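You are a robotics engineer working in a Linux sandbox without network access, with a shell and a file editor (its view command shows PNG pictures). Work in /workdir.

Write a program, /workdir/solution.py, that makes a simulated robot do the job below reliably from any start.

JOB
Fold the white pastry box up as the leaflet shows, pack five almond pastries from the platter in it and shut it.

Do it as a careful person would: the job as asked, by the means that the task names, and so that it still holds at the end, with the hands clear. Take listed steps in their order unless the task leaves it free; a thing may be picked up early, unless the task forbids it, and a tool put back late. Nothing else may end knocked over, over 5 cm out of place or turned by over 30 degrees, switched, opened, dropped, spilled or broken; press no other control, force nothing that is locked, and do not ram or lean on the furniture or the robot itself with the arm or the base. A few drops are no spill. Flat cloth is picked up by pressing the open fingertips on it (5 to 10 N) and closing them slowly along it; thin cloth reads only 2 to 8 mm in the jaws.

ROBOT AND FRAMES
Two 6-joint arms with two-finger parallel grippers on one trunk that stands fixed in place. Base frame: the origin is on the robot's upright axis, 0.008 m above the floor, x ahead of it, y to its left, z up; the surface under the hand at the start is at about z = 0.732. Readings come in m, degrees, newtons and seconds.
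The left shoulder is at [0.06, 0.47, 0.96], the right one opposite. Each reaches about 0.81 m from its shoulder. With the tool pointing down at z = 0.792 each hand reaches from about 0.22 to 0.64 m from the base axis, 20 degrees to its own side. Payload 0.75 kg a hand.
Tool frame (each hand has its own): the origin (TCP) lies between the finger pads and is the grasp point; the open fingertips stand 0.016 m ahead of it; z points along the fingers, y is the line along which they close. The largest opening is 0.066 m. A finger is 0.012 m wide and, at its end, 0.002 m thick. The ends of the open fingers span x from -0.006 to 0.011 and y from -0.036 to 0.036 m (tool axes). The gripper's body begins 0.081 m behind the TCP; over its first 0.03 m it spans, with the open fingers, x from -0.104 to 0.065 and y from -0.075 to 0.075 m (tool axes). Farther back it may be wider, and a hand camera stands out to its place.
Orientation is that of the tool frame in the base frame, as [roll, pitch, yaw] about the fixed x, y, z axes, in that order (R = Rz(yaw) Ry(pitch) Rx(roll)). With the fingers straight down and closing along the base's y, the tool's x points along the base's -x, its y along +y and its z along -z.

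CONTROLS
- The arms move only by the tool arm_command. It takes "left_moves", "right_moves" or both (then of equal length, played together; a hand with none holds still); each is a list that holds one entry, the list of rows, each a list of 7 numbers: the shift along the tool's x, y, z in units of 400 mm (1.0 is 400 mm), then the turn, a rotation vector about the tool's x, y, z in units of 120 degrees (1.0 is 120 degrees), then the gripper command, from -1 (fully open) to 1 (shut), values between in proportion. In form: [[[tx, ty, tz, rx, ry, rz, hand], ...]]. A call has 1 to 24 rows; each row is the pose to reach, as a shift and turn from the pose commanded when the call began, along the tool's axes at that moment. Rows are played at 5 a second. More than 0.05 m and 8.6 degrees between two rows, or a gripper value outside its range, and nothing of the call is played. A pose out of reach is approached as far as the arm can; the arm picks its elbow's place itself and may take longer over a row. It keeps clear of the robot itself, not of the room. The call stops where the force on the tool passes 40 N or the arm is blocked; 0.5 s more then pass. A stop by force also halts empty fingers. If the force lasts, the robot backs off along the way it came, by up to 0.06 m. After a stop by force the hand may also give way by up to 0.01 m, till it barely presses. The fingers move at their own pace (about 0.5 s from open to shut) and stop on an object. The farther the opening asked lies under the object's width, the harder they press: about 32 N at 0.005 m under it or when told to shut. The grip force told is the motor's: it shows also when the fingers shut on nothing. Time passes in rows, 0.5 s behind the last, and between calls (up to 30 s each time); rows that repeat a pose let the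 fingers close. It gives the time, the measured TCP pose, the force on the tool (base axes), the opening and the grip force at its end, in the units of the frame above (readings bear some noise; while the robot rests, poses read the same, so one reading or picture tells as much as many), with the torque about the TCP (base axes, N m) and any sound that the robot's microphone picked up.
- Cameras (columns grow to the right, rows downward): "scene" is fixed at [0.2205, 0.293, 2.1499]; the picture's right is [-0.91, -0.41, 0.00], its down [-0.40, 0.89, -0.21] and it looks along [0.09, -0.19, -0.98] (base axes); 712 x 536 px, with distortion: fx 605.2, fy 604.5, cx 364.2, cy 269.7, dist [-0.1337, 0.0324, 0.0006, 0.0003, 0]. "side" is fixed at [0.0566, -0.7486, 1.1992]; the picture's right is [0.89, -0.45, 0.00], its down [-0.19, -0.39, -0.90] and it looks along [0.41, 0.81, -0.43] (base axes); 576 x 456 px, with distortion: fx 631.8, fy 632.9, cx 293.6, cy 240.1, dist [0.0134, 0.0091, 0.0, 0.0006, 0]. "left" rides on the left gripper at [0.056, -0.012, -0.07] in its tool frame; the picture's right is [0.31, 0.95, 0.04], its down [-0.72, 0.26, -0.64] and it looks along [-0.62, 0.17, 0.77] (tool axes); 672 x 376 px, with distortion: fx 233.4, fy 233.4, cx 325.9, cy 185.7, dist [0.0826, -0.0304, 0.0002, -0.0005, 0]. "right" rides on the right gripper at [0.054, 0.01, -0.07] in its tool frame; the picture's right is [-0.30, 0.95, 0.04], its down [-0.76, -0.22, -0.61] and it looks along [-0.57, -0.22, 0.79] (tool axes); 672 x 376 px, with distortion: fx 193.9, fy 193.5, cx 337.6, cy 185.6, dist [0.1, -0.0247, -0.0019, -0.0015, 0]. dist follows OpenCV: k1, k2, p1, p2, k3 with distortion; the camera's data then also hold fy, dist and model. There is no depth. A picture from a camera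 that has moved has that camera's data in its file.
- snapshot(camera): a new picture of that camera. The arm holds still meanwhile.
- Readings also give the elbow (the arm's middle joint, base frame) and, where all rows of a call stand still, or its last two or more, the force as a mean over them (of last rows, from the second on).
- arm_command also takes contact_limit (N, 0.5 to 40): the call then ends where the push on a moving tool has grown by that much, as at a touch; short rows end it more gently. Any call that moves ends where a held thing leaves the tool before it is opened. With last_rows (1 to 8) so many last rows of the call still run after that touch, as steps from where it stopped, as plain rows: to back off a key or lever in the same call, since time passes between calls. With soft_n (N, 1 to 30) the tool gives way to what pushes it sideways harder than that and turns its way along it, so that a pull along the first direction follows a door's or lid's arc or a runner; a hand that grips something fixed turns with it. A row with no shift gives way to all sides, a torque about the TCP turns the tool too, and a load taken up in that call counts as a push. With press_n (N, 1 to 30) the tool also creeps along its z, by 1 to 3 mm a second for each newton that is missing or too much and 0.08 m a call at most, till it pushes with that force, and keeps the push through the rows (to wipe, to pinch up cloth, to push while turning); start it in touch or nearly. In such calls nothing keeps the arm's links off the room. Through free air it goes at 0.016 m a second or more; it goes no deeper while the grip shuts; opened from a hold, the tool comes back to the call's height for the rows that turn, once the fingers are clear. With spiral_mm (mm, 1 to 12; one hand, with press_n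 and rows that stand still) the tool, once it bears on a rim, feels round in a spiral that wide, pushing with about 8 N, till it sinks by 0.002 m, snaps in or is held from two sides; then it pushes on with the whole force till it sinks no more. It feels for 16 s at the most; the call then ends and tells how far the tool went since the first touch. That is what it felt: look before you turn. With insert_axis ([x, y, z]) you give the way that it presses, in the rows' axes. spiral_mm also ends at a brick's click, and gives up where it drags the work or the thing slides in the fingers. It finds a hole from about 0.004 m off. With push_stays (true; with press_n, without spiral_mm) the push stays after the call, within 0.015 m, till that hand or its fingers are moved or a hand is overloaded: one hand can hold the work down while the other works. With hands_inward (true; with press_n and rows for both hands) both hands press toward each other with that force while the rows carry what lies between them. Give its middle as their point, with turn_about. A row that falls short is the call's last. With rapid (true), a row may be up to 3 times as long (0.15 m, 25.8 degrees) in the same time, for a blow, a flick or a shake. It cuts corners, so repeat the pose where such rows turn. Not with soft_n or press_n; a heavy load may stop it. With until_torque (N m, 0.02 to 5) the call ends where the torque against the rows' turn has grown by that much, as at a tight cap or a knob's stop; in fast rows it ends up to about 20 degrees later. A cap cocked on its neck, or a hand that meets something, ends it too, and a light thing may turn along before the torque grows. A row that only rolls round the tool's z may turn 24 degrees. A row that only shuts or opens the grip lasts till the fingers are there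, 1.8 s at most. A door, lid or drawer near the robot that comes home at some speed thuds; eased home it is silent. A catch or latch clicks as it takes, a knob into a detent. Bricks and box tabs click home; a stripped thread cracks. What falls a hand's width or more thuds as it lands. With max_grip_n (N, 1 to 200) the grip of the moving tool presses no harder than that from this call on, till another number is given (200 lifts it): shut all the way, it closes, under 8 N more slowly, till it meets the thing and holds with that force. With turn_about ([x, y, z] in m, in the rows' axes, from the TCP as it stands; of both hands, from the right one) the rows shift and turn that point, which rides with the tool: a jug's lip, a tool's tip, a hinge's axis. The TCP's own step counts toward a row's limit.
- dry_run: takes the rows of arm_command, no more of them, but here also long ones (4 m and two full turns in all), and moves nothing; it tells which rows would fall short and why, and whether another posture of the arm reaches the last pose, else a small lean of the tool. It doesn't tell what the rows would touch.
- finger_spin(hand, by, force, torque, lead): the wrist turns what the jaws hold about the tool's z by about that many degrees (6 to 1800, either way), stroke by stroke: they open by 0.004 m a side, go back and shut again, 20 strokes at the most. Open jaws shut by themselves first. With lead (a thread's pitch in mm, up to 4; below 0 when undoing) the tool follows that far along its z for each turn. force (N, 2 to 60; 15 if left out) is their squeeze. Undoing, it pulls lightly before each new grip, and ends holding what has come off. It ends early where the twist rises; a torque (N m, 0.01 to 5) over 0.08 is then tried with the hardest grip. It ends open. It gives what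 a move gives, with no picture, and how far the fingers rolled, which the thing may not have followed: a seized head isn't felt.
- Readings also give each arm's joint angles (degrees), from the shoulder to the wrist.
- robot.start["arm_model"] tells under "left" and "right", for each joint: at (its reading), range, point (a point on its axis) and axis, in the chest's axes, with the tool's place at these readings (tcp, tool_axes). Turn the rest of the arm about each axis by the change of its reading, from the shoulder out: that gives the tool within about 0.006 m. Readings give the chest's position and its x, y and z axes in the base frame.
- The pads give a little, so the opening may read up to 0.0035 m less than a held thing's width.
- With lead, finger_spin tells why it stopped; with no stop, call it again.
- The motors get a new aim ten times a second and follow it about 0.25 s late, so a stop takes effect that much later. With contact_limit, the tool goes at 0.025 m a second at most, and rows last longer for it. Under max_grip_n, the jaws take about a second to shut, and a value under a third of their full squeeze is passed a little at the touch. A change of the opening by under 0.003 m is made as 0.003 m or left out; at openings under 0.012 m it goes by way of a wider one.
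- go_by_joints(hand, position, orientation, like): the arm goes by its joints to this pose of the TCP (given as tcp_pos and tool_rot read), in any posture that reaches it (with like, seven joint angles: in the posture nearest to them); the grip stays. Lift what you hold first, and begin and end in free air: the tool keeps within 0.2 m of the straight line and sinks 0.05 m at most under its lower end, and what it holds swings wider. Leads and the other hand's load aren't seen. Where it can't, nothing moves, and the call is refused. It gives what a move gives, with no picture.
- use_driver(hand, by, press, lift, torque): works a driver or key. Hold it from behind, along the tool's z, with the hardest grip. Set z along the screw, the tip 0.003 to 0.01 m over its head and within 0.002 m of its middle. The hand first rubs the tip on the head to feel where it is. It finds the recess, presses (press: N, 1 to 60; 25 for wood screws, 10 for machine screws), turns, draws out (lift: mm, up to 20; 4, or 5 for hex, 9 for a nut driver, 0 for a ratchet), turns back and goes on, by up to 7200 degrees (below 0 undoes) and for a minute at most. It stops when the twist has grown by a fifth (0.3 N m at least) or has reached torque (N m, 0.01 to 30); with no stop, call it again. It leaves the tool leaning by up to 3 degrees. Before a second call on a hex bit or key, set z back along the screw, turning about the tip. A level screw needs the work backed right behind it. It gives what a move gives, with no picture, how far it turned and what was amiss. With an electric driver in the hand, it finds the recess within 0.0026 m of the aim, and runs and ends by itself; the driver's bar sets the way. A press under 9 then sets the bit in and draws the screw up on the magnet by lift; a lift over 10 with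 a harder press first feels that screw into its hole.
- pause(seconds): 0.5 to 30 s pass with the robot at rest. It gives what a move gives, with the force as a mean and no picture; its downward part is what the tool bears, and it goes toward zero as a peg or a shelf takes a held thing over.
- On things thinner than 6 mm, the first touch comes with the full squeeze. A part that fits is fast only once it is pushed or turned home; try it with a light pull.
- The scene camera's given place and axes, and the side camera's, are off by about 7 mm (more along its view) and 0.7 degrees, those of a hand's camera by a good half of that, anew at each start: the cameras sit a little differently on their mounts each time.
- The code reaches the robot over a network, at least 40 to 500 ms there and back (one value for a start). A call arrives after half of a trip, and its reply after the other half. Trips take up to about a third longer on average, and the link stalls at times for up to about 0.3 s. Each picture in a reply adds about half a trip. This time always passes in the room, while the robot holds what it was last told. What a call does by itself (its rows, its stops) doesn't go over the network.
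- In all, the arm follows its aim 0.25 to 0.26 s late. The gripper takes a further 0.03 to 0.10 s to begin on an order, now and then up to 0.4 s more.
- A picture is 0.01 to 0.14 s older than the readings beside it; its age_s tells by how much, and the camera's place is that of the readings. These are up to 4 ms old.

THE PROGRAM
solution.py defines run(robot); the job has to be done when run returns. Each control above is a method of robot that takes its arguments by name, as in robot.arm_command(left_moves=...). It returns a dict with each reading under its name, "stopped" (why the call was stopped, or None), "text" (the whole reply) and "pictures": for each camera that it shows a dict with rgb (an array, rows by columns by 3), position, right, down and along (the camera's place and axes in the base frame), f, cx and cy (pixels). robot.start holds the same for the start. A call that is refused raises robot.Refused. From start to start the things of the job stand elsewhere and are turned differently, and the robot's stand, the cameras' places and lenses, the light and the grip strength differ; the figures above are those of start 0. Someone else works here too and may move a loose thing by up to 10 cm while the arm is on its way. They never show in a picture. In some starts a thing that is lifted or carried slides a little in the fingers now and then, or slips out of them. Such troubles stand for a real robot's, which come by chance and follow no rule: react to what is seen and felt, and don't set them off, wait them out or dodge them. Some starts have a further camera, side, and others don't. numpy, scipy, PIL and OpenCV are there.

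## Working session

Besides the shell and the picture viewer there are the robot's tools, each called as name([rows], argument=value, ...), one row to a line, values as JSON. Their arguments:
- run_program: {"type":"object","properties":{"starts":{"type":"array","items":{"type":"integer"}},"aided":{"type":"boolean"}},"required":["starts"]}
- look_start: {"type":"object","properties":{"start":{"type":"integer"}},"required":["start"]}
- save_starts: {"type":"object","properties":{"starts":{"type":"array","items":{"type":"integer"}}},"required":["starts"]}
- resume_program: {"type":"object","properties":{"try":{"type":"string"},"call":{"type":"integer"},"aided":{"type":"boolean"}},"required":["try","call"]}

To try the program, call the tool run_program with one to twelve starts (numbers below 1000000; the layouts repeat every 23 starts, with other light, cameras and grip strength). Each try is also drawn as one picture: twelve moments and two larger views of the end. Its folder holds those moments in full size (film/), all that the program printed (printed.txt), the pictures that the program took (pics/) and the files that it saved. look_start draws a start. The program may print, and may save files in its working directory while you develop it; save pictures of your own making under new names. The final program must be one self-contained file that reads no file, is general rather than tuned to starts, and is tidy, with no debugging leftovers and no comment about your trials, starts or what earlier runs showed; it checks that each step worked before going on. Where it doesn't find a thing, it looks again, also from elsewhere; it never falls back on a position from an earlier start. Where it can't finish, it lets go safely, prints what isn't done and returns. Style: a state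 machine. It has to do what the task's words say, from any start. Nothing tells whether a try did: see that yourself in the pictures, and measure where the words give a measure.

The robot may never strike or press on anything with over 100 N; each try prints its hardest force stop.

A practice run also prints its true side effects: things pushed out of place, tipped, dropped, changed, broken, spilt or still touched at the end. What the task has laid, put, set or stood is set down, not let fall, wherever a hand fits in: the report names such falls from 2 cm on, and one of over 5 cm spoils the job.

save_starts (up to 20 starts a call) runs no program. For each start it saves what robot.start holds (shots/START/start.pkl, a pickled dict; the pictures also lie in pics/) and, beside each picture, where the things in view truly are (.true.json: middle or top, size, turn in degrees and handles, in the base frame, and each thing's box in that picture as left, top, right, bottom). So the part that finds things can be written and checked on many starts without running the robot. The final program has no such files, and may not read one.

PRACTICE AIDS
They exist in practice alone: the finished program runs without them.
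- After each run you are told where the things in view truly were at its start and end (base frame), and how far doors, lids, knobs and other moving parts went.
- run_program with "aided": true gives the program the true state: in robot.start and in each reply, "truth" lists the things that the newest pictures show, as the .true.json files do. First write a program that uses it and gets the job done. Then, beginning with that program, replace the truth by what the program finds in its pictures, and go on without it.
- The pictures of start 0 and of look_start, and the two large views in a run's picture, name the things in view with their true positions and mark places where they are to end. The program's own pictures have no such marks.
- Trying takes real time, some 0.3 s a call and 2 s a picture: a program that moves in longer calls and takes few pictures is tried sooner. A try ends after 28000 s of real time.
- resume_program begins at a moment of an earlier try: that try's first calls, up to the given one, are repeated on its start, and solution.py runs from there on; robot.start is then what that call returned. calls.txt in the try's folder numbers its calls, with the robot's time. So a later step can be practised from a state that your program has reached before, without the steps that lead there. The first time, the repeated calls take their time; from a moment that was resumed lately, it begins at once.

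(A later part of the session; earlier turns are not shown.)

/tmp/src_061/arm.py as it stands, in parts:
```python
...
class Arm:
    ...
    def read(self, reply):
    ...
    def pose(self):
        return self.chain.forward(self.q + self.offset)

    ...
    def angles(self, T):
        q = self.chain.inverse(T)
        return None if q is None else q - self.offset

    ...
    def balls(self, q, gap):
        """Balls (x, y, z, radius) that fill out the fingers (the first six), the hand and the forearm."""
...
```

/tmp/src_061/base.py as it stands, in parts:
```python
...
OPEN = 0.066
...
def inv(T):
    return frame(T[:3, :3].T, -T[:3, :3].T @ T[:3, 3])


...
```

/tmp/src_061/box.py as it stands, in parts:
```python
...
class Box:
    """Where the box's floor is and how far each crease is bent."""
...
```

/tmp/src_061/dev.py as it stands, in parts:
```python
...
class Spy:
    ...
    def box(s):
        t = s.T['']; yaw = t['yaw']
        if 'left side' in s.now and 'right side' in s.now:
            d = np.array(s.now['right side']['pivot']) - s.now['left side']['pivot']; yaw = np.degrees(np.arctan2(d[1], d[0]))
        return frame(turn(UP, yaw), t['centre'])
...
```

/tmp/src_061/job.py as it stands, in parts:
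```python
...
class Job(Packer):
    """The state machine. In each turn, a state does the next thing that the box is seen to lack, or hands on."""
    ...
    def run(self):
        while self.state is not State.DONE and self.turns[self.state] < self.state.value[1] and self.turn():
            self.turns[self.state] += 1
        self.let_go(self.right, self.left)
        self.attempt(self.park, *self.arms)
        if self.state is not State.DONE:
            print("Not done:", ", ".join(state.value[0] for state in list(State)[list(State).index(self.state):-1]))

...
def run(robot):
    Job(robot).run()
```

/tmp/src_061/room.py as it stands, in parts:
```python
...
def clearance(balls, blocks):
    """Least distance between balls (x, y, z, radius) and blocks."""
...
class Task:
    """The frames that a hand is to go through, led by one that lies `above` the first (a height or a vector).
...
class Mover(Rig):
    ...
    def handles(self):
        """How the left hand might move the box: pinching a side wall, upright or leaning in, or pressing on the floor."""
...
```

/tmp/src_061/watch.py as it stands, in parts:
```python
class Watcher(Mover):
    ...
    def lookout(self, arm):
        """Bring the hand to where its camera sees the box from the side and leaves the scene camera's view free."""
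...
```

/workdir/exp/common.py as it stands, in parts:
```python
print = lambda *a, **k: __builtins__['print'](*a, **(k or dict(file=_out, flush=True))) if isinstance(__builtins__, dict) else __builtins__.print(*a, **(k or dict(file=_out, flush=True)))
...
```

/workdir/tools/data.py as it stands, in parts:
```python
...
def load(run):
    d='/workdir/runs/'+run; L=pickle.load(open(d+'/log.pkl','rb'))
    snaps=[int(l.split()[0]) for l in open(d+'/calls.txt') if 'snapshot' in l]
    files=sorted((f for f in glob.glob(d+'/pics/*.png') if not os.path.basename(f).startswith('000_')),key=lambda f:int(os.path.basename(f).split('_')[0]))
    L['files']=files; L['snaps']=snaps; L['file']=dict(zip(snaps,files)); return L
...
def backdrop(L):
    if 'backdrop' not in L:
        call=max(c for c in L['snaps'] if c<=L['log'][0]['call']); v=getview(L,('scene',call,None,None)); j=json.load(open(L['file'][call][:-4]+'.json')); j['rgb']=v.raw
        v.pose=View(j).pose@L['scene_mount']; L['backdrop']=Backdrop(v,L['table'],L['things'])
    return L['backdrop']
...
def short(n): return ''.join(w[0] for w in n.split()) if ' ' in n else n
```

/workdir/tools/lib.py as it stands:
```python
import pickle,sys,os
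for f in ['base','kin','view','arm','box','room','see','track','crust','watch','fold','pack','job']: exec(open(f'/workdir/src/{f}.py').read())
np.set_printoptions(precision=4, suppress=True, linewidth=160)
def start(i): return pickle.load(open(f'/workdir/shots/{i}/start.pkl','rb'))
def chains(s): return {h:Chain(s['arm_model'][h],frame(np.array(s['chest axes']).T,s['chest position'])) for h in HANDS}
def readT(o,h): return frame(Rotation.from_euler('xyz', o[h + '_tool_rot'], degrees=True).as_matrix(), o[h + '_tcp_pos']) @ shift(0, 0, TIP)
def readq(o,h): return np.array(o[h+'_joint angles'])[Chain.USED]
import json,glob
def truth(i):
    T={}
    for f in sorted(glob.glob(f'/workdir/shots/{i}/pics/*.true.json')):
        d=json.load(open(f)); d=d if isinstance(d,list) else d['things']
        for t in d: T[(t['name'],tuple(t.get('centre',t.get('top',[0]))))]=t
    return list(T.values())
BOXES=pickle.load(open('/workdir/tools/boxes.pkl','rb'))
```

View /tmp/m.png

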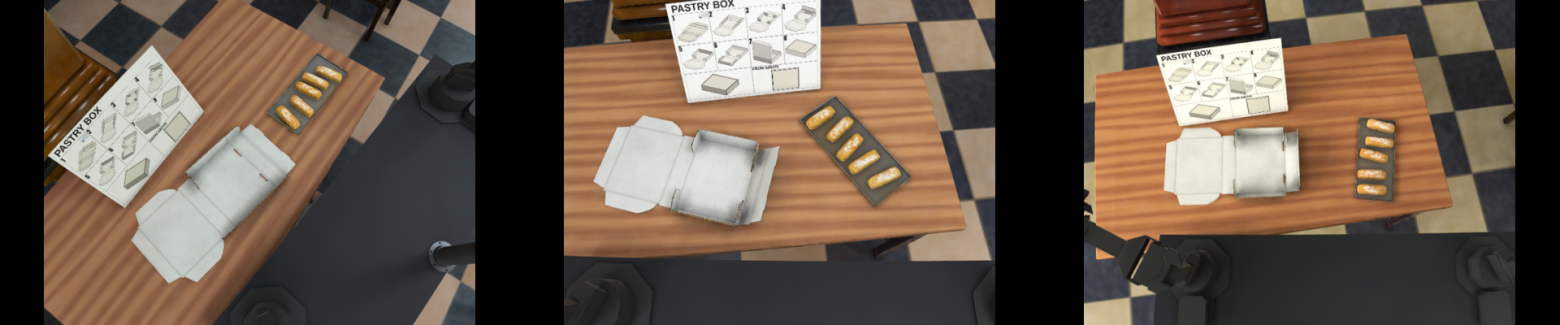

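```bash
cd /workdir && cat >> tools/data.py <<'E'
def job(run,k=-1):
    L=load(run); i=int(run.split('start')[1])
    class R: start=start(i%23 if i%23<12 else 0); Refused=Exception
    j=Job(R); e=L['log'][k]; j.box=Box(*e['fit']); j.table,j.things,j.leaflet,j.platter=L['table'],L['things'],L['leaflet'],L['platter']
    j.windows={h:cv2.resize(w.astype(np.float32),(672,376)) for h,w in L['windows'].items()}
    for a,c in zip(j.arms,L['arms']): a.offset,a.mount,a.told_mount=c; a.q=j.PARK.copy()
    return j,L
E
sed -i "s/Backdrop(v,L\['table'\]/Backdrop(v,Box(L['origin'])/" tools/data.py
OMP_NUM_THREADS=1 python3 - <<'E'
exec(open('/workdir/tools/data.py').read())
for r,ang in ((5,{'far back ear':84}),(11,{'front':50}),(3,dict(front=32,rim=48,inner=10)),(2,{}),(6,{})):
    j,L=job(f'061_start{r}'); j.box.angles.update(ang)
    def travel(a,q): a.q=q; print(r,a.name,q.round(),a.pose[:3,3].round(2),round(clearance(a.balls(q,OPEN),j.BODY),3))
    j.travel=travel
    for a in j.arms: j.lookout(a)
print(j.left.chain.range.T)
E
```

```text
5 left [ 64. -16. 145. -50.  42. 100.] [0.28 0.28 0.9 ] 0.072
5 right [ 53.  31.  74.  25.  46. -19.] [0.37 0.06 0.94] 0.189
11 left [ 76. -65. 166. -46.  56. -91.] [0.22 0.37 0.94] 0.04
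11 right [ 51.  33. 100. 131.  31.  15.] [0.38 0.06 0.9 ] 0.112
3 left [ 31. -57. 160.  -7.  37.  40.] [0.25 0.37 0.94] 0.058
3 right [ 51.  54.  32.  29.  65. -17.] [0.41 0.12 0.95] 0.188
2 left [ 86. -18. 136. -41.  52.  67.] [0.19 0.19 0.95] 0.103
2 right [ 47.   8. 109.  47.  38. -31.] [ 0.31 -0.05  0.95] 0.155
6 left [ 94.   6. 109. -38.  78.  97.] [0.16 0.12 0.95] 0.106
6 right [ 42.  11. 113.  69.  35.  98.] [ 0.35 -0.06  0.95] 0.147
[[-175. -104.    2. -175. -105. -175.]
 [ 175.   70.  178.  175.  126.  175.]]
```

```bash
cd /workdir && OMP_NUM_THREADS=1 python3 - <<'E'
exec(open('/workdir/tools/data.py').read())
Q=[]
for r in range(12):
    j,L=job(f'061_start{r}')
    for e in L['log']:
        for v in e['views']:
            if v[0]=='left': Q.append(j.left.angles(v[2]@inv(j.left.mount)))
    if r in (1,9,10):
        hold=next(j.handles())[0]; t=Task(j.left,[hold],.03,20,.05,False)
        for c,G in t.grasps[:2]:
            q=j.left.angles(hold@G); b=j.left.balls(q,.03); k=np.argmin([clearance(x[None],j.BODY) for x in b]); print(r,q.round(),round(clearance(b,j.BODY),4),k,b[k].round(3))
Q=np.array([q for q in Q if q is not None]); print(Q[np.argsort(-Q[:,2])[:24:4]].round())
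E
grep -A9 -m1 "side wall is not" runs/061_start10/out.txt | grep -v While | cut -c1-100 | tr '\n' ';'; sed -n 126,133p runs/061_start10/calls.txt | tr '\n' ';'
```

```text
1 [  56.    7.  144.  -31.   26. -183.] -0.0105 11 [0.206 0.357 0.905 0.033]
1 [ 57.   7. 143. -30.  27.  -3.] -0.0011 5 [0.207 0.264 0.838 0.021]
9 [  69.   21.  119.  -28.   40. -164.] -0.0023 4 [0.206 0.145 0.834 0.021]
9 [ 69.  22. 118. -27.  40.  15.] -0.0005 5 [0.208 0.139 0.834 0.021]
10 [  72.   22.  127.  -49.   40. -146.] -0.0227 9 [0.154 0.161 0.841 0.028]
10 [ 72.  23. 126. -48.  40.  34.] -0.0227 6 [0.155 0.154 0.841 0.028]
[[ 87. -57. 164. -60.  63. -75.]
 [ 15. -60. 162.  19.  36. -25.]
 [ -2. -68. 162.  22.  51. -42.]
 [-14. -70. 160.  33.  62. -25.]
 [ 14. -56. 160.  24.  40. -27.]
 [ 14. -56. 159.  24.  40. -27.]]
136 see m0.019 d0,0,0 nw+7 B394,156,743 11/0 ls=61;136 t211 >> turn_up near side;136 t211 >> drag 421,158/11 tow;147 see m0.019 d0,0,0 nw+7  ;147 t227 >> turn_up near side;147 t227 >> drag 422,162/11 tow;158 see m0.017 d0,-1,0 nw+8 B393,155,743 11/0 ;126 199.2 s go_by_joints;127 200.2 s go_by_joints;128 200.2 s snapshot;129 203.9 s arm_command;130 205.1 s arm_command;131 207.4 s arm_command;132 209.8 s go_by_joints;133 211.3 s arm_command;
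```

```bash
cd /workdir && python3 - <<'E'
exec(open('/workdir/tools/data.py').read())
for r in (1,2,3,4,6,7,8,11):
    L=load(f'061_start{r}'); out=[]; last=(0,0)
    for e in L['log']:
        if e['kind']=='track':
            a=e['box'][1]; now=(round(a['near side']),round(a['far side']))
            if max(abs(now[0]-last[0]),abs(now[1]-last[1]))>2 and min(now)>40: out.append(f"{e['last'][:5]} {now[0]}/{now[1]}"); last=now
    print(r,*out[:7],sep=';')
err=collections.defaultdict(list); mis=[]
for r in range(12):
    for e in load(f'061_start{r}')['log']:
        if e['kind']=='track':
            mis.append(e['misfit']); a,b=e['fit'][1],e['box'][1]
            for n in set(e['fresh']): err[short(n)].append(a[n]-b[n])
            err['pos'].append(1000*np.linalg.norm((e['fit'][0]-e['box'][0])[:2,3]))
print({k:np.percentile(np.abs(v),(90,100)).round().astype(int).tolist() for k,v in err.items()},np.percentile(mis,(50,90,100)).round(3),len(mis))
E
for i in 2 3 4 6 7 8; do echo "== $i"; grep -A9 -m1 '>> crease_front' runs/061_start$i/out.txt | grep -E 'taut|creased|see' | head -3 | sed -E 's/^ *[0-9]+ //; s/ B[0-9,]* [-0-9\/]*//; s/ [lr][bf]e=[-0-9]*//g' | cut -c1-90; done
```

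```text
1;turn_ 80/63;turn_ 80/79;drag  76/78
2;turn_ 81/78;twist 82/75;lock_ 75/76;lock_ 83/78
3;turn_ 81/72;turn_ 81/81;drag  77/81;drag  73/79;twist 70/79;twist 67/79;raise 59/80
4;turn_ 79/78;twist 79/75;twist 75/76;twist 71/76;twist 72/72;drag  67/73;drag  67/65
6;turn_ 78/78;turn_ 81/78;twist 81/75;drag  78/75;drag  75/73;drag  72/71;creas 83/71
7;turn_ 81/76;drag  77/77;drag  77/69;drag  66/69;drag  66/65
8;turn_ 81/71;turn_ 81/81;drag  78/81;twist 76/77;lock_ 83/82
11;turn_ 81/77;turn_ 81/81;twist 77/80
{'front': [4, 26], 'rim': [38, 56], 'nbe': [4, 17], 'ffe': [3, 30], 'back': [2, 5], 'ns': [3, 23], 'nfe': [3, 68], 'inner': [35, 57], 'pos': [2, 22], 'nw': [5, 10], 'fs': [2, 16]} [0.011 0.019 0.072] 293
== 2
taut l-30,-141,7 e-5,7,-10 F-7,9,4 g25/0 fw=3 iw=-2 wt=-2
creased l-34,-130,5 e-9,8,-15 F1,-2,4 g4/0 fw=0 iw=0
see m0.017 d1,-1,-2 nbe-5 front-6 nfe+5 inner+13 fw=12 wt=-0
== 3
taut l-29,-140,4 e-4,8,-13 F-15,19,6 g24/0 fw=0 iw=-5 wt=4
creased l-33,-131,5 e-8,6,-15 F2,-4,8 g4/0 
see m0.011 d0,-1,0 rim-11 front+5 fw=10 iw=-2 wt=11
== 4
taut l-27,-142,12 e-2,5,-6 F-6,12,8 g24/5 fw=13 iw=15 wt=20
creased l-30,-136,17 e-5,1,-4 F1,-1,7 g4/3 iw=94 wt=18
see m0.021 d0,1,-4 nbe-10 nfe+9 nw+8 inner-47 rim+46 fw=23 iw=56 wt=8
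== 6
see m0.021 d0,0,1 
taut l-27,-140,5 e-2,7,-13 F-11,16,5 g25/0 fw=2 iw=-2 wt=-2
creased l-21,-134,26 e4,3,6 F2,5,28 g4/0 fw=14 iw=0 ls=92 wt=-0
== 7
taut l-29,-142,9 e-4,5,-9 F-6,9,6 g25/0 fw=5 wt=-0
creased l-35,-133,6 e-10,5,-14 F0,-1,4 g4/0 fw=2
see m0.028 d0,-2,1 front-14 inner+14 rim+5 fw=13
== 8
taut l-27,-144,12 e-2,3,-5 F-5,6,8 g25/4 fw=13 iw=18 wt=14
creased l-30,-136,16 e-5,2,-4 F1,0,7 g4/2 iw=100 wt=12
see m0.015 d0,1,0 inner-51 rim+50 fw=24 iw=59 wt=1
```

```bash
cd /workdir && wc -l src/*.py exp/*.py tools/* | tail -80
```

```text
     187 src/arm.py
      88 src/base.py
     159 src/box.py
      60 src/crust.py
      58 src/dev.py
     548 src/fold.py
     131 src/job.py
      74 src/kin.py
     119 src/pack.py
     261 src/room.py
     159 src/see.py
     140 src/track.py
     134 src/view.py
     225 src/watch.py
       1 exp/all.py
      77 exp/common.py
      35 exp/common2.py
     116 exp/common_old.py
      18 exp/dbg.py
      21 exp/dbg2.py
      16 exp/e1.py
      15 exp/e10.py
       8 exp/e11.py
      19 exp/e12.py
      28 exp/e2.py
      28 exp/e3.py
      13 exp/e4.py
       5 exp/e5.py
      16 exp/e6.py
      24 exp/e7.py
      39 exp/e8.py
      18 exp/e9.py
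       2 exp/model.py
      21 exp/s1.py
  264956 tools/allv.pkl
       4 tools/boxes.pkl
       7 tools/brief.sh
      30 tools/cal.py
      34 tools/data.py
       5 tools/ed.py
      25 tools/evalcrust.py
      17 tools/evaltrack.py
      40 tools/fing.py
      42 tools/fit0.py
      15 tools/lib.py
       2 tools/mk.sh
      32 tools/mock.py
       3 tools/mockall.sh
       6 tools/mont.py
       2 tools/mx.sh
       2 tools/out.sh
      39 tools/plan.py
      16 tools/recal.py
      15 tools/u.py
  268155 total
```

```bash
cd /workdir && cat src/base.py src/kin.py src/arm.py
```

```text
import collections
import enum
import itertools
import re

import numpy as np
import cv2
from scipy import ndimage, optimize
from scipy.spatial.transform import Rotation

HANDS = ("left", "right")
TIP = 0.016
OPEN = 0.066
UP = np.array([0.0, 0.0, 1.0])
DOWN = np.diag([-1.0, 1.0, -1.0])


def vec(*a):
    return np.array(a, float)


def unit(v):
    return v / np.linalg.norm(v)


def turn(axis, degrees):
    x, y, z = unit(np.asarray(axis, float))
    K, a = np.array([[0, -z, y], [z, 0, -x], [-y, x, 0]]), np.radians(degrees)[..., None, None]
    return np.eye(3) + np.sin(a) * K + (1 - np.cos(a)) * K @ K


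def rotvec(R):
    return Rotation.from_matrix(R).as_rotvec(degrees=True)


def yaw_of(T):
    return np.degrees(np.arctan2(T[1, 0], T[0, 0]))


def frame(R=np.eye(3), p=(0, 0, 0)):
    T = np.zeros((*R.shape[:-2], 4, 4))
    T[..., :3, :3], T[..., :3, 3], T[..., 3, 3] = R, p, 1
    return T


def inv(T):
    return frame(T[:3, :3].T, -T[:3, :3].T @ T[:3, 3])


def apply(T, P):
    return np.asarray(P, float) @ T[:3, :3].T + T[:3, 3]


def about(point, axis, degrees):
    R = turn(axis, degrees)
    return frame(R, np.asarray(point) - R @ np.asarray(point))


def shift(*p):
    return frame(p=np.ravel(p))


def blend(A, B, t):
    R = A[:3, :3] @ Rotation.from_rotvec(t * rotvec(A[:3, :3].T @ B[:3, :3]), degrees=True).as_matrix()
    return frame(R, (1 - t) * A[:3, 3] + t * B[:3, 3])


def tool_axes(z, y):
    z = unit(np.asarray(z, float))
    y = unit(y - z * np.dot(y, z))
    return np.column_stack([np.cross(y, z), y, z])


def sin(degrees):
    return np.sin(np.radians(degrees))


def cos(degrees):
    return np.cos(np.radians(degrees))


def motion(x):
    """A turn (rotation vector, degrees) and a shift (mm) as a frame."""
    return frame(Rotation.from_rotvec(x[:3], degrees=True).as_matrix(), np.asarray(x[3:]) / 1000)


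def amounts(T):
    return np.r_[rotvec(T[:3, :3]), 1000 * T[:3, 3]]


class Chain:
    """Kinematics of one arm; poses are those of the point between the fingertips."""

    USED = [0, 1, 3, 4, 5, 6]

    def __init__(self, model, chest):
        self.at = np.array(model["at"])[self.USED]
        self.range = np.array(model["range"])[self.USED]
        points = apply(chest, model["point"])[self.USED]
        axes = (np.array(model["axis"]) @ chest[:3, :3].T)[self.USED]
        R = Rotation.from_matrix(np.array(model["tool_axes"]).T).as_matrix()
        tip = chest @ frame(R, model["tcp"]) @ shift(0, 0, TIP)
        undo, self.points, self.axes = np.eye(4), [], []
        for point, axis, angle in zip(points, axes, self.at):
            self.points.append(apply(undo, point))
            self.axes.append(np.round(undo[:3, :3] @ axis))
            undo = undo @ about(point, axis, -angle)
        self.shoulder = points[1]
        upper = self.points[2] - self.points[1]
        self.upper, self.bend = np.linalg.norm(upper), np.arctan2(upper[0], upper[2])
        self.fore = np.linalg.norm(points[4] - points[2])
        self.hand = np.linalg.norm(tip[:3, 3] - points[4])
        self.home = frame(np.round((undo @ tip)[:3, :3]), (undo @ tip)[:3, 3])

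    def links(self, q):
        """How each link has moved from the zero posture, for one posture or many."""
        T, out = np.eye(4), []
        for point, axis, angle in zip(self.points, self.axes, np.transpose(q)):
            T = T @ about(point, axis, angle)
            out.append(T)
        return out

    def forward(self, q):
        return self.links(q)[-1] @ self.home

    def jacobian(self, q):
        links = self.links(q)
        tip = (links[-1] @ self.home)[:3, 3]
        axes = np.array([T[:3, :3] @ a for T, a in zip(links, self.axes)])
        points = np.array([apply(T, p) for T, p in zip(links, self.points)])
        return np.vstack([np.cross(axes, tip - points).T, axes.T])

    def weight(self, q):
        """Rough torque of gravity on the shoulder and the elbow."""
        links = self.links(q)
        elbow, wrist = apply(links[2], self.points[2]), apply(links[4], self.points[4])
        masses = ((0.8, (self.shoulder + 2 * elbow) / 3), (0.73, (elbow + wrist) / 2),
                  (0.8, apply(links[-1] @ self.home, [0, 0, -0.12])))
        out = links[0][:3, 0]
        return [9.81 * sum(m * (p - joint) @ out for m, p in masses[k:])
                for k, joint in enumerate((self.shoulder, elbow))]

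    def inverse(self, T, near=None):
        """Joint angles for a pose, elbow up, or None if it is out of reach."""
        d = T[:3, 3] - self.hand * T[:3, 2] - self.shoulder
        a, b, c = self.upper, self.fore, np.linalg.norm(d)
        if not abs(a - b) < c < a + b:
            return None
        lean = np.arctan2(np.hypot(d[0], d[1]), d[2]) - np.arccos((a * a + c * c - b * b) / (2 * a * c))
        elbow = np.pi - np.arccos((a * a + b * b - c * c) / (2 * a * b))
        q = np.degrees([np.arctan2(d[1], d[0]) * self.axes[0][2], lean - self.bend, elbow + self.bend])
        M = (turn(self.axes[0], q[0]) @ turn(self.axes[1], q[1] + q[2])).T @ T[:3, :3] @ self.home[:3, :3].T
        roll, spin = np.arctan2(M[1, 2], M[0, 2]), np.arctan2(M[2, 1], -M[2, 0])
        roll, pitch, spin = np.degrees([roll, np.arccos(np.clip(M[2, 2], -1, 1)), spin])
        signs = vec(self.axes[3][2], 1, self.axes[5][2])
        options = [np.r_[q, (signs * w + 180) % 360 - 180]
                   for w in ((roll, pitch, spin), (roll + 180, -pitch, spin + 180))]
        if near is None:
            return options[0]
        return min(options, key=lambda o: np.abs(o - near).max())




class Trouble(Exception):
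    """A step did not work out."""


class Arm:
    """One arm: its calibration, its last command and its last reading."""

    STIFFNESS = vec(3.0, 4.0, 3.5, 2.0, 2.5, 0.5)
    HAND = vec([3, 3, -8, 8], [3, -3, -8, 8], [1, 9, -34, 14], [1, -9, -34, 14], [0, 13, -66, 21], [0, -13, -66, 21],
               [0, -57, -114, 28], [0, -25, -117, 30], [0, 25, -117, 30], [0, 57, -114, 28], [55, 0, -94, 22],
               [-86, 0, -128, 33], [-48, 0, -138, 22], [0, 0, -150, 36], [0, 0, -190, 32]) / 1000

    def __init__(self, name, start):
        self.name = name
        self.chain = Chain(start["arm_model"][name], frame(np.array(start["chest axes"]).T, start["chest position"]))
        self.offset, self.grasp = np.zeros(6), np.eye(4)
        self.read(start)
        self.mount = self.told_mount = inv(self.chain.forward(self.q)) @ View(start["pictures"][name]).pose
        self.aim_gap = self.gap
        self.assume(self.q)

    def read(self, reply):
        R = Rotation.from_euler("xyz", reply[self.name + "_tool_rot"], degrees=True).as_matrix()
        angles = np.array(reply[self.name + "_joint angles"])[Chain.USED]
        q = self.chain.inverse(frame(R, reply[self.name + "_tcp_pos"]) @ shift(0, 0, TIP), angles)
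        self.q = angles if q is None or np.abs(q - angles).max() > 1.5 else q
        self.gap = reply[self.name + "_finger_gap"]
        self.grip = reply[self.name + "_finger_force"]
        self.force = np.array(reply[self.name + "_ft_force"])

    def assume(self, q):
        """Take q as what the motors are now told."""
        self.told, self.wanted = q.copy(), self.q.copy()
        self.slack, self.trim = np.full(6, 0.5), np.zeros(6)
        self.aim, self.aim_push = self.tips, np.zeros(3)

    @property
    def pose(self):
        return self.chain.forward(self.q + self.offset)

    @property
    def tips(self):
        """The frame that the steps are planned in: between the fingertips, y closing, z going in."""
        return self.pose @ inv(self.grasp)

    def tcp(self, q):
        """The tool's pose as the robot itself reckons it."""
        return self.chain.forward(q) @ shift(0, 0, -TIP)

    def angles(self, T):
        q = self.chain.inverse(T)
        return None if q is None else q - self.offset

    def margin(self, q):
        """Degrees to the nearest joint limit or to a stretched elbow or wrist; negative out of reach."""
        if q is None:
            return -90.0
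        return min((q - self.chain.range[:, 0]).min(), (self.chain.range[:, 1] - q).min(), q[4] - 8, q[2] - 22)

    def balls(self, q, gap):
        """Balls (x, y, z, radius) that fill out the fingers (the first six), the hand and the forearm."""
        links = self.chain.links(np.asarray(q) + self.offset)
        hand = self.HAND + np.outer([1, -1] * 3 + [0] * (len(self.HAND) - 6), (0, gap / 2, 0, 0))
        parts = ((links[5] @ self.chain.home, hand),
                 (links[2], np.c_[np.linspace(self.chain.points[2], self.chain.points[4], 6), [0.045] * 6]))
        centres = np.concatenate([P[:, :3] @ T[..., :3, :3].swapaxes(-1, -2) + T[..., None, :3, 3] for T, P in parts], -2)
        radii = np.concatenate([P[:, 3:] for _, P in parts])
        return np.concatenate([centres, np.broadcast_to(radii, (*centres.shape[:-1], 1))], -1)

    def lag(self, q):
        """How far friction leaves each joint off its command, going up and going down."""
        shoulder, elbow = self.chain.weight(q)
        return (vec(-0.15, 0.2, 0.25 * elbow - 0.85, -0.3, -0.3, -0.3),
                vec(0.15, 0.25 * shoulder + 0.55, 0.3 * elbow - 0.1, 0.3, 0.3, 0.3))

    def command(self, T, push):
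        """Motor angles that bring the tool to T with the given push, allowing for friction."""
        q = self.angles(T @ self.grasp)
        if self.margin(q) < -4 or np.abs(q - self.wanted).max() > 90:
            self.assume(self.told)
            raise Trouble(f"a pose is out of the {self.name} arm's reach")
        self.slack = np.clip(self.slack - (q - self.wanted) / 0.12, 0, 1)
        rising, falling = self.lag(q)
        self.wanted, self.aim, self.aim_push = q, T, push
        load = self.chain.jacobian(q)[:3].T @ push / self.STIFFNESS
        slack = 0.5 + (self.slack - 0.5) * np.interp(-push[2], (0, 10), (1.0, 0.45))
        q = q - rising - slack * (falling - rising) + load + self.trim
        return np.clip(q, self.chain.range[:, 0] + 0.5, self.chain.range[:, 1] - 0.5)


class Path:
    """Steps (pose, finger gap, push) for one arm, five a second."""

    def __init__(self, arm):
        self.arm, self.steps = arm, []

    @property
    def end(self):
        return self.steps[-1] if self.steps else (self.arm.aim, self.arm.aim_gap, self.arm.aim_push)

    def to(self, T=None, gap=None, push=None, step=0.035, degrees=7.0, rows=1):
        A, gap0, push0 = self.end
        T, gap = A if T is None else T, gap0 if gap is None else gap
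        push = push0 if push is None else np.asarray(push, float) * np.ones(3)
        rows = int(np.ceil(max(rows, np.linalg.norm(T[:3, 3] - A[:3, 3]) / step,
                               np.linalg.norm(rotvec(A[:3, :3].T @ T[:3, :3])) / degrees)))
        for t in np.arange(1, rows + 1) / rows:
            self.steps.append((blend(A, T, t), gap0 + t * (gap - gap0), push0 + t * (push - push0)))
        return self


class Rig:
    """Both arms and the cameras."""

    def __init__(self, robot):
        self.robot = robot
        self.left, self.right = self.arms = [Arm(name, robot.start) for name in HANDS]
        self.heard = ""

    def take(self, reply):
        for arm in self.arms:
            arm.read(reply)
        self.heard += " ".join(line for line in reply["text"].split("\n") if line.startswith("heard"))
        return reply

    def rows(self, arm, goals):
        """Rows that take the arm through these motor angles and finger gaps."""
        home, rows = inv(arm.tcp(arm.told)), []
        for goal in goals:
            D = home @ arm.tcp(goal[:6])
            rows.append([*(D[:3, 3] / 0.4).tolist(), *(rotvec(D[:3, :3]) / 120).tolist(),
                         float(np.clip(1 - 2 * goal[6] / OPEN, -1, 1))])
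        arm.told, arm.aim_gap = goals[-1, :6], goals[-1, 6]
        return [rows]

    def filled(self, arms, goals):
        """The goals, with more between those that are over a row apart."""
        out = [np.array([np.r_[arm.told, arm.aim_gap] for arm in arms])]
        for goal in goals:
            steps = [amounts(inv(arm.tcp(a[:6])) @ arm.tcp(b[:6])) for arm, a, b in zip(arms, out[-1], goal)]
            parts = max(max(np.linalg.norm(step[:3]) / 7.8, np.linalg.norm(step[3:]) / 46) for step in steps)
            out.extend(np.linspace(out[-1], goal, int(parts) + 2)[1:])
        return np.array(out[1:])

    def play(self, *paths, **options):
        """Play the paths together, and go on where what is between the fingers gives way."""
        arms, count = [path.arm for path in paths], max(len(path.steps) for path in paths)
        steps = zip(*(path.steps + [path.end] * (count - len(path.steps)) for path in paths))
        goals = np.array([[np.r_[arm.command(T, push), gap] for arm, (T, gap, push) in zip(arms, step)] for step in steps])
        while len(goals):
            goals, done = self.filled(arms, goals), 24
            moves = {arm.name + "_moves": self.rows(arm, goals[:done, k]) for k, arm in enumerate(arms)}
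            try:
                reply = self.take(self.robot.arm_command(**moves, **options))
                amiss = "an arm fell short of its aim" if "out of reach" in reply["text"] else reply["stopped"]
            except self.robot.Refused as refusal:
                amiss = str(refusal)
            if amiss and "left the tool" in amiss:
                row = re.search(r"in row (\d+)", amiss)
                done = int(row.group(1)) if row else done
                for arm in arms:
                    arm.told = arm.q
            elif amiss:
                for arm in arms:
                    arm.assume(arm.q)
                raise Trouble(amiss)
            goals = goals[done:]

    def jump(self, arm, q, halvings=2):
        """Go straight to these joint angles, which also makes the command known exactly."""
        told = q - np.where(q > arm.q, *arm.lag(q))
        tcp = arm.tcp(told)
        try:
            reply = self.take(self.robot.go_by_joints(
                hand=arm.name, position=tcp[:3, 3].tolist(), like=np.insert(told, 2, 0).tolist(),
                orientation=Rotation.from_matrix(tcp[:3, :3]).as_euler("xyz", degrees=True).tolist()))
        except self.robot.Refused as refusal:
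            if not halvings:
                raise Trouble(str(refusal))
            for part in ((arm.q + q) / 2, q):
                self.jump(arm, part, halvings - 1)
            return
        arm.assume(arm.q if reply["stopped"] else told)
        if reply["stopped"]:
            raise Trouble(str(reply["stopped"]))
```

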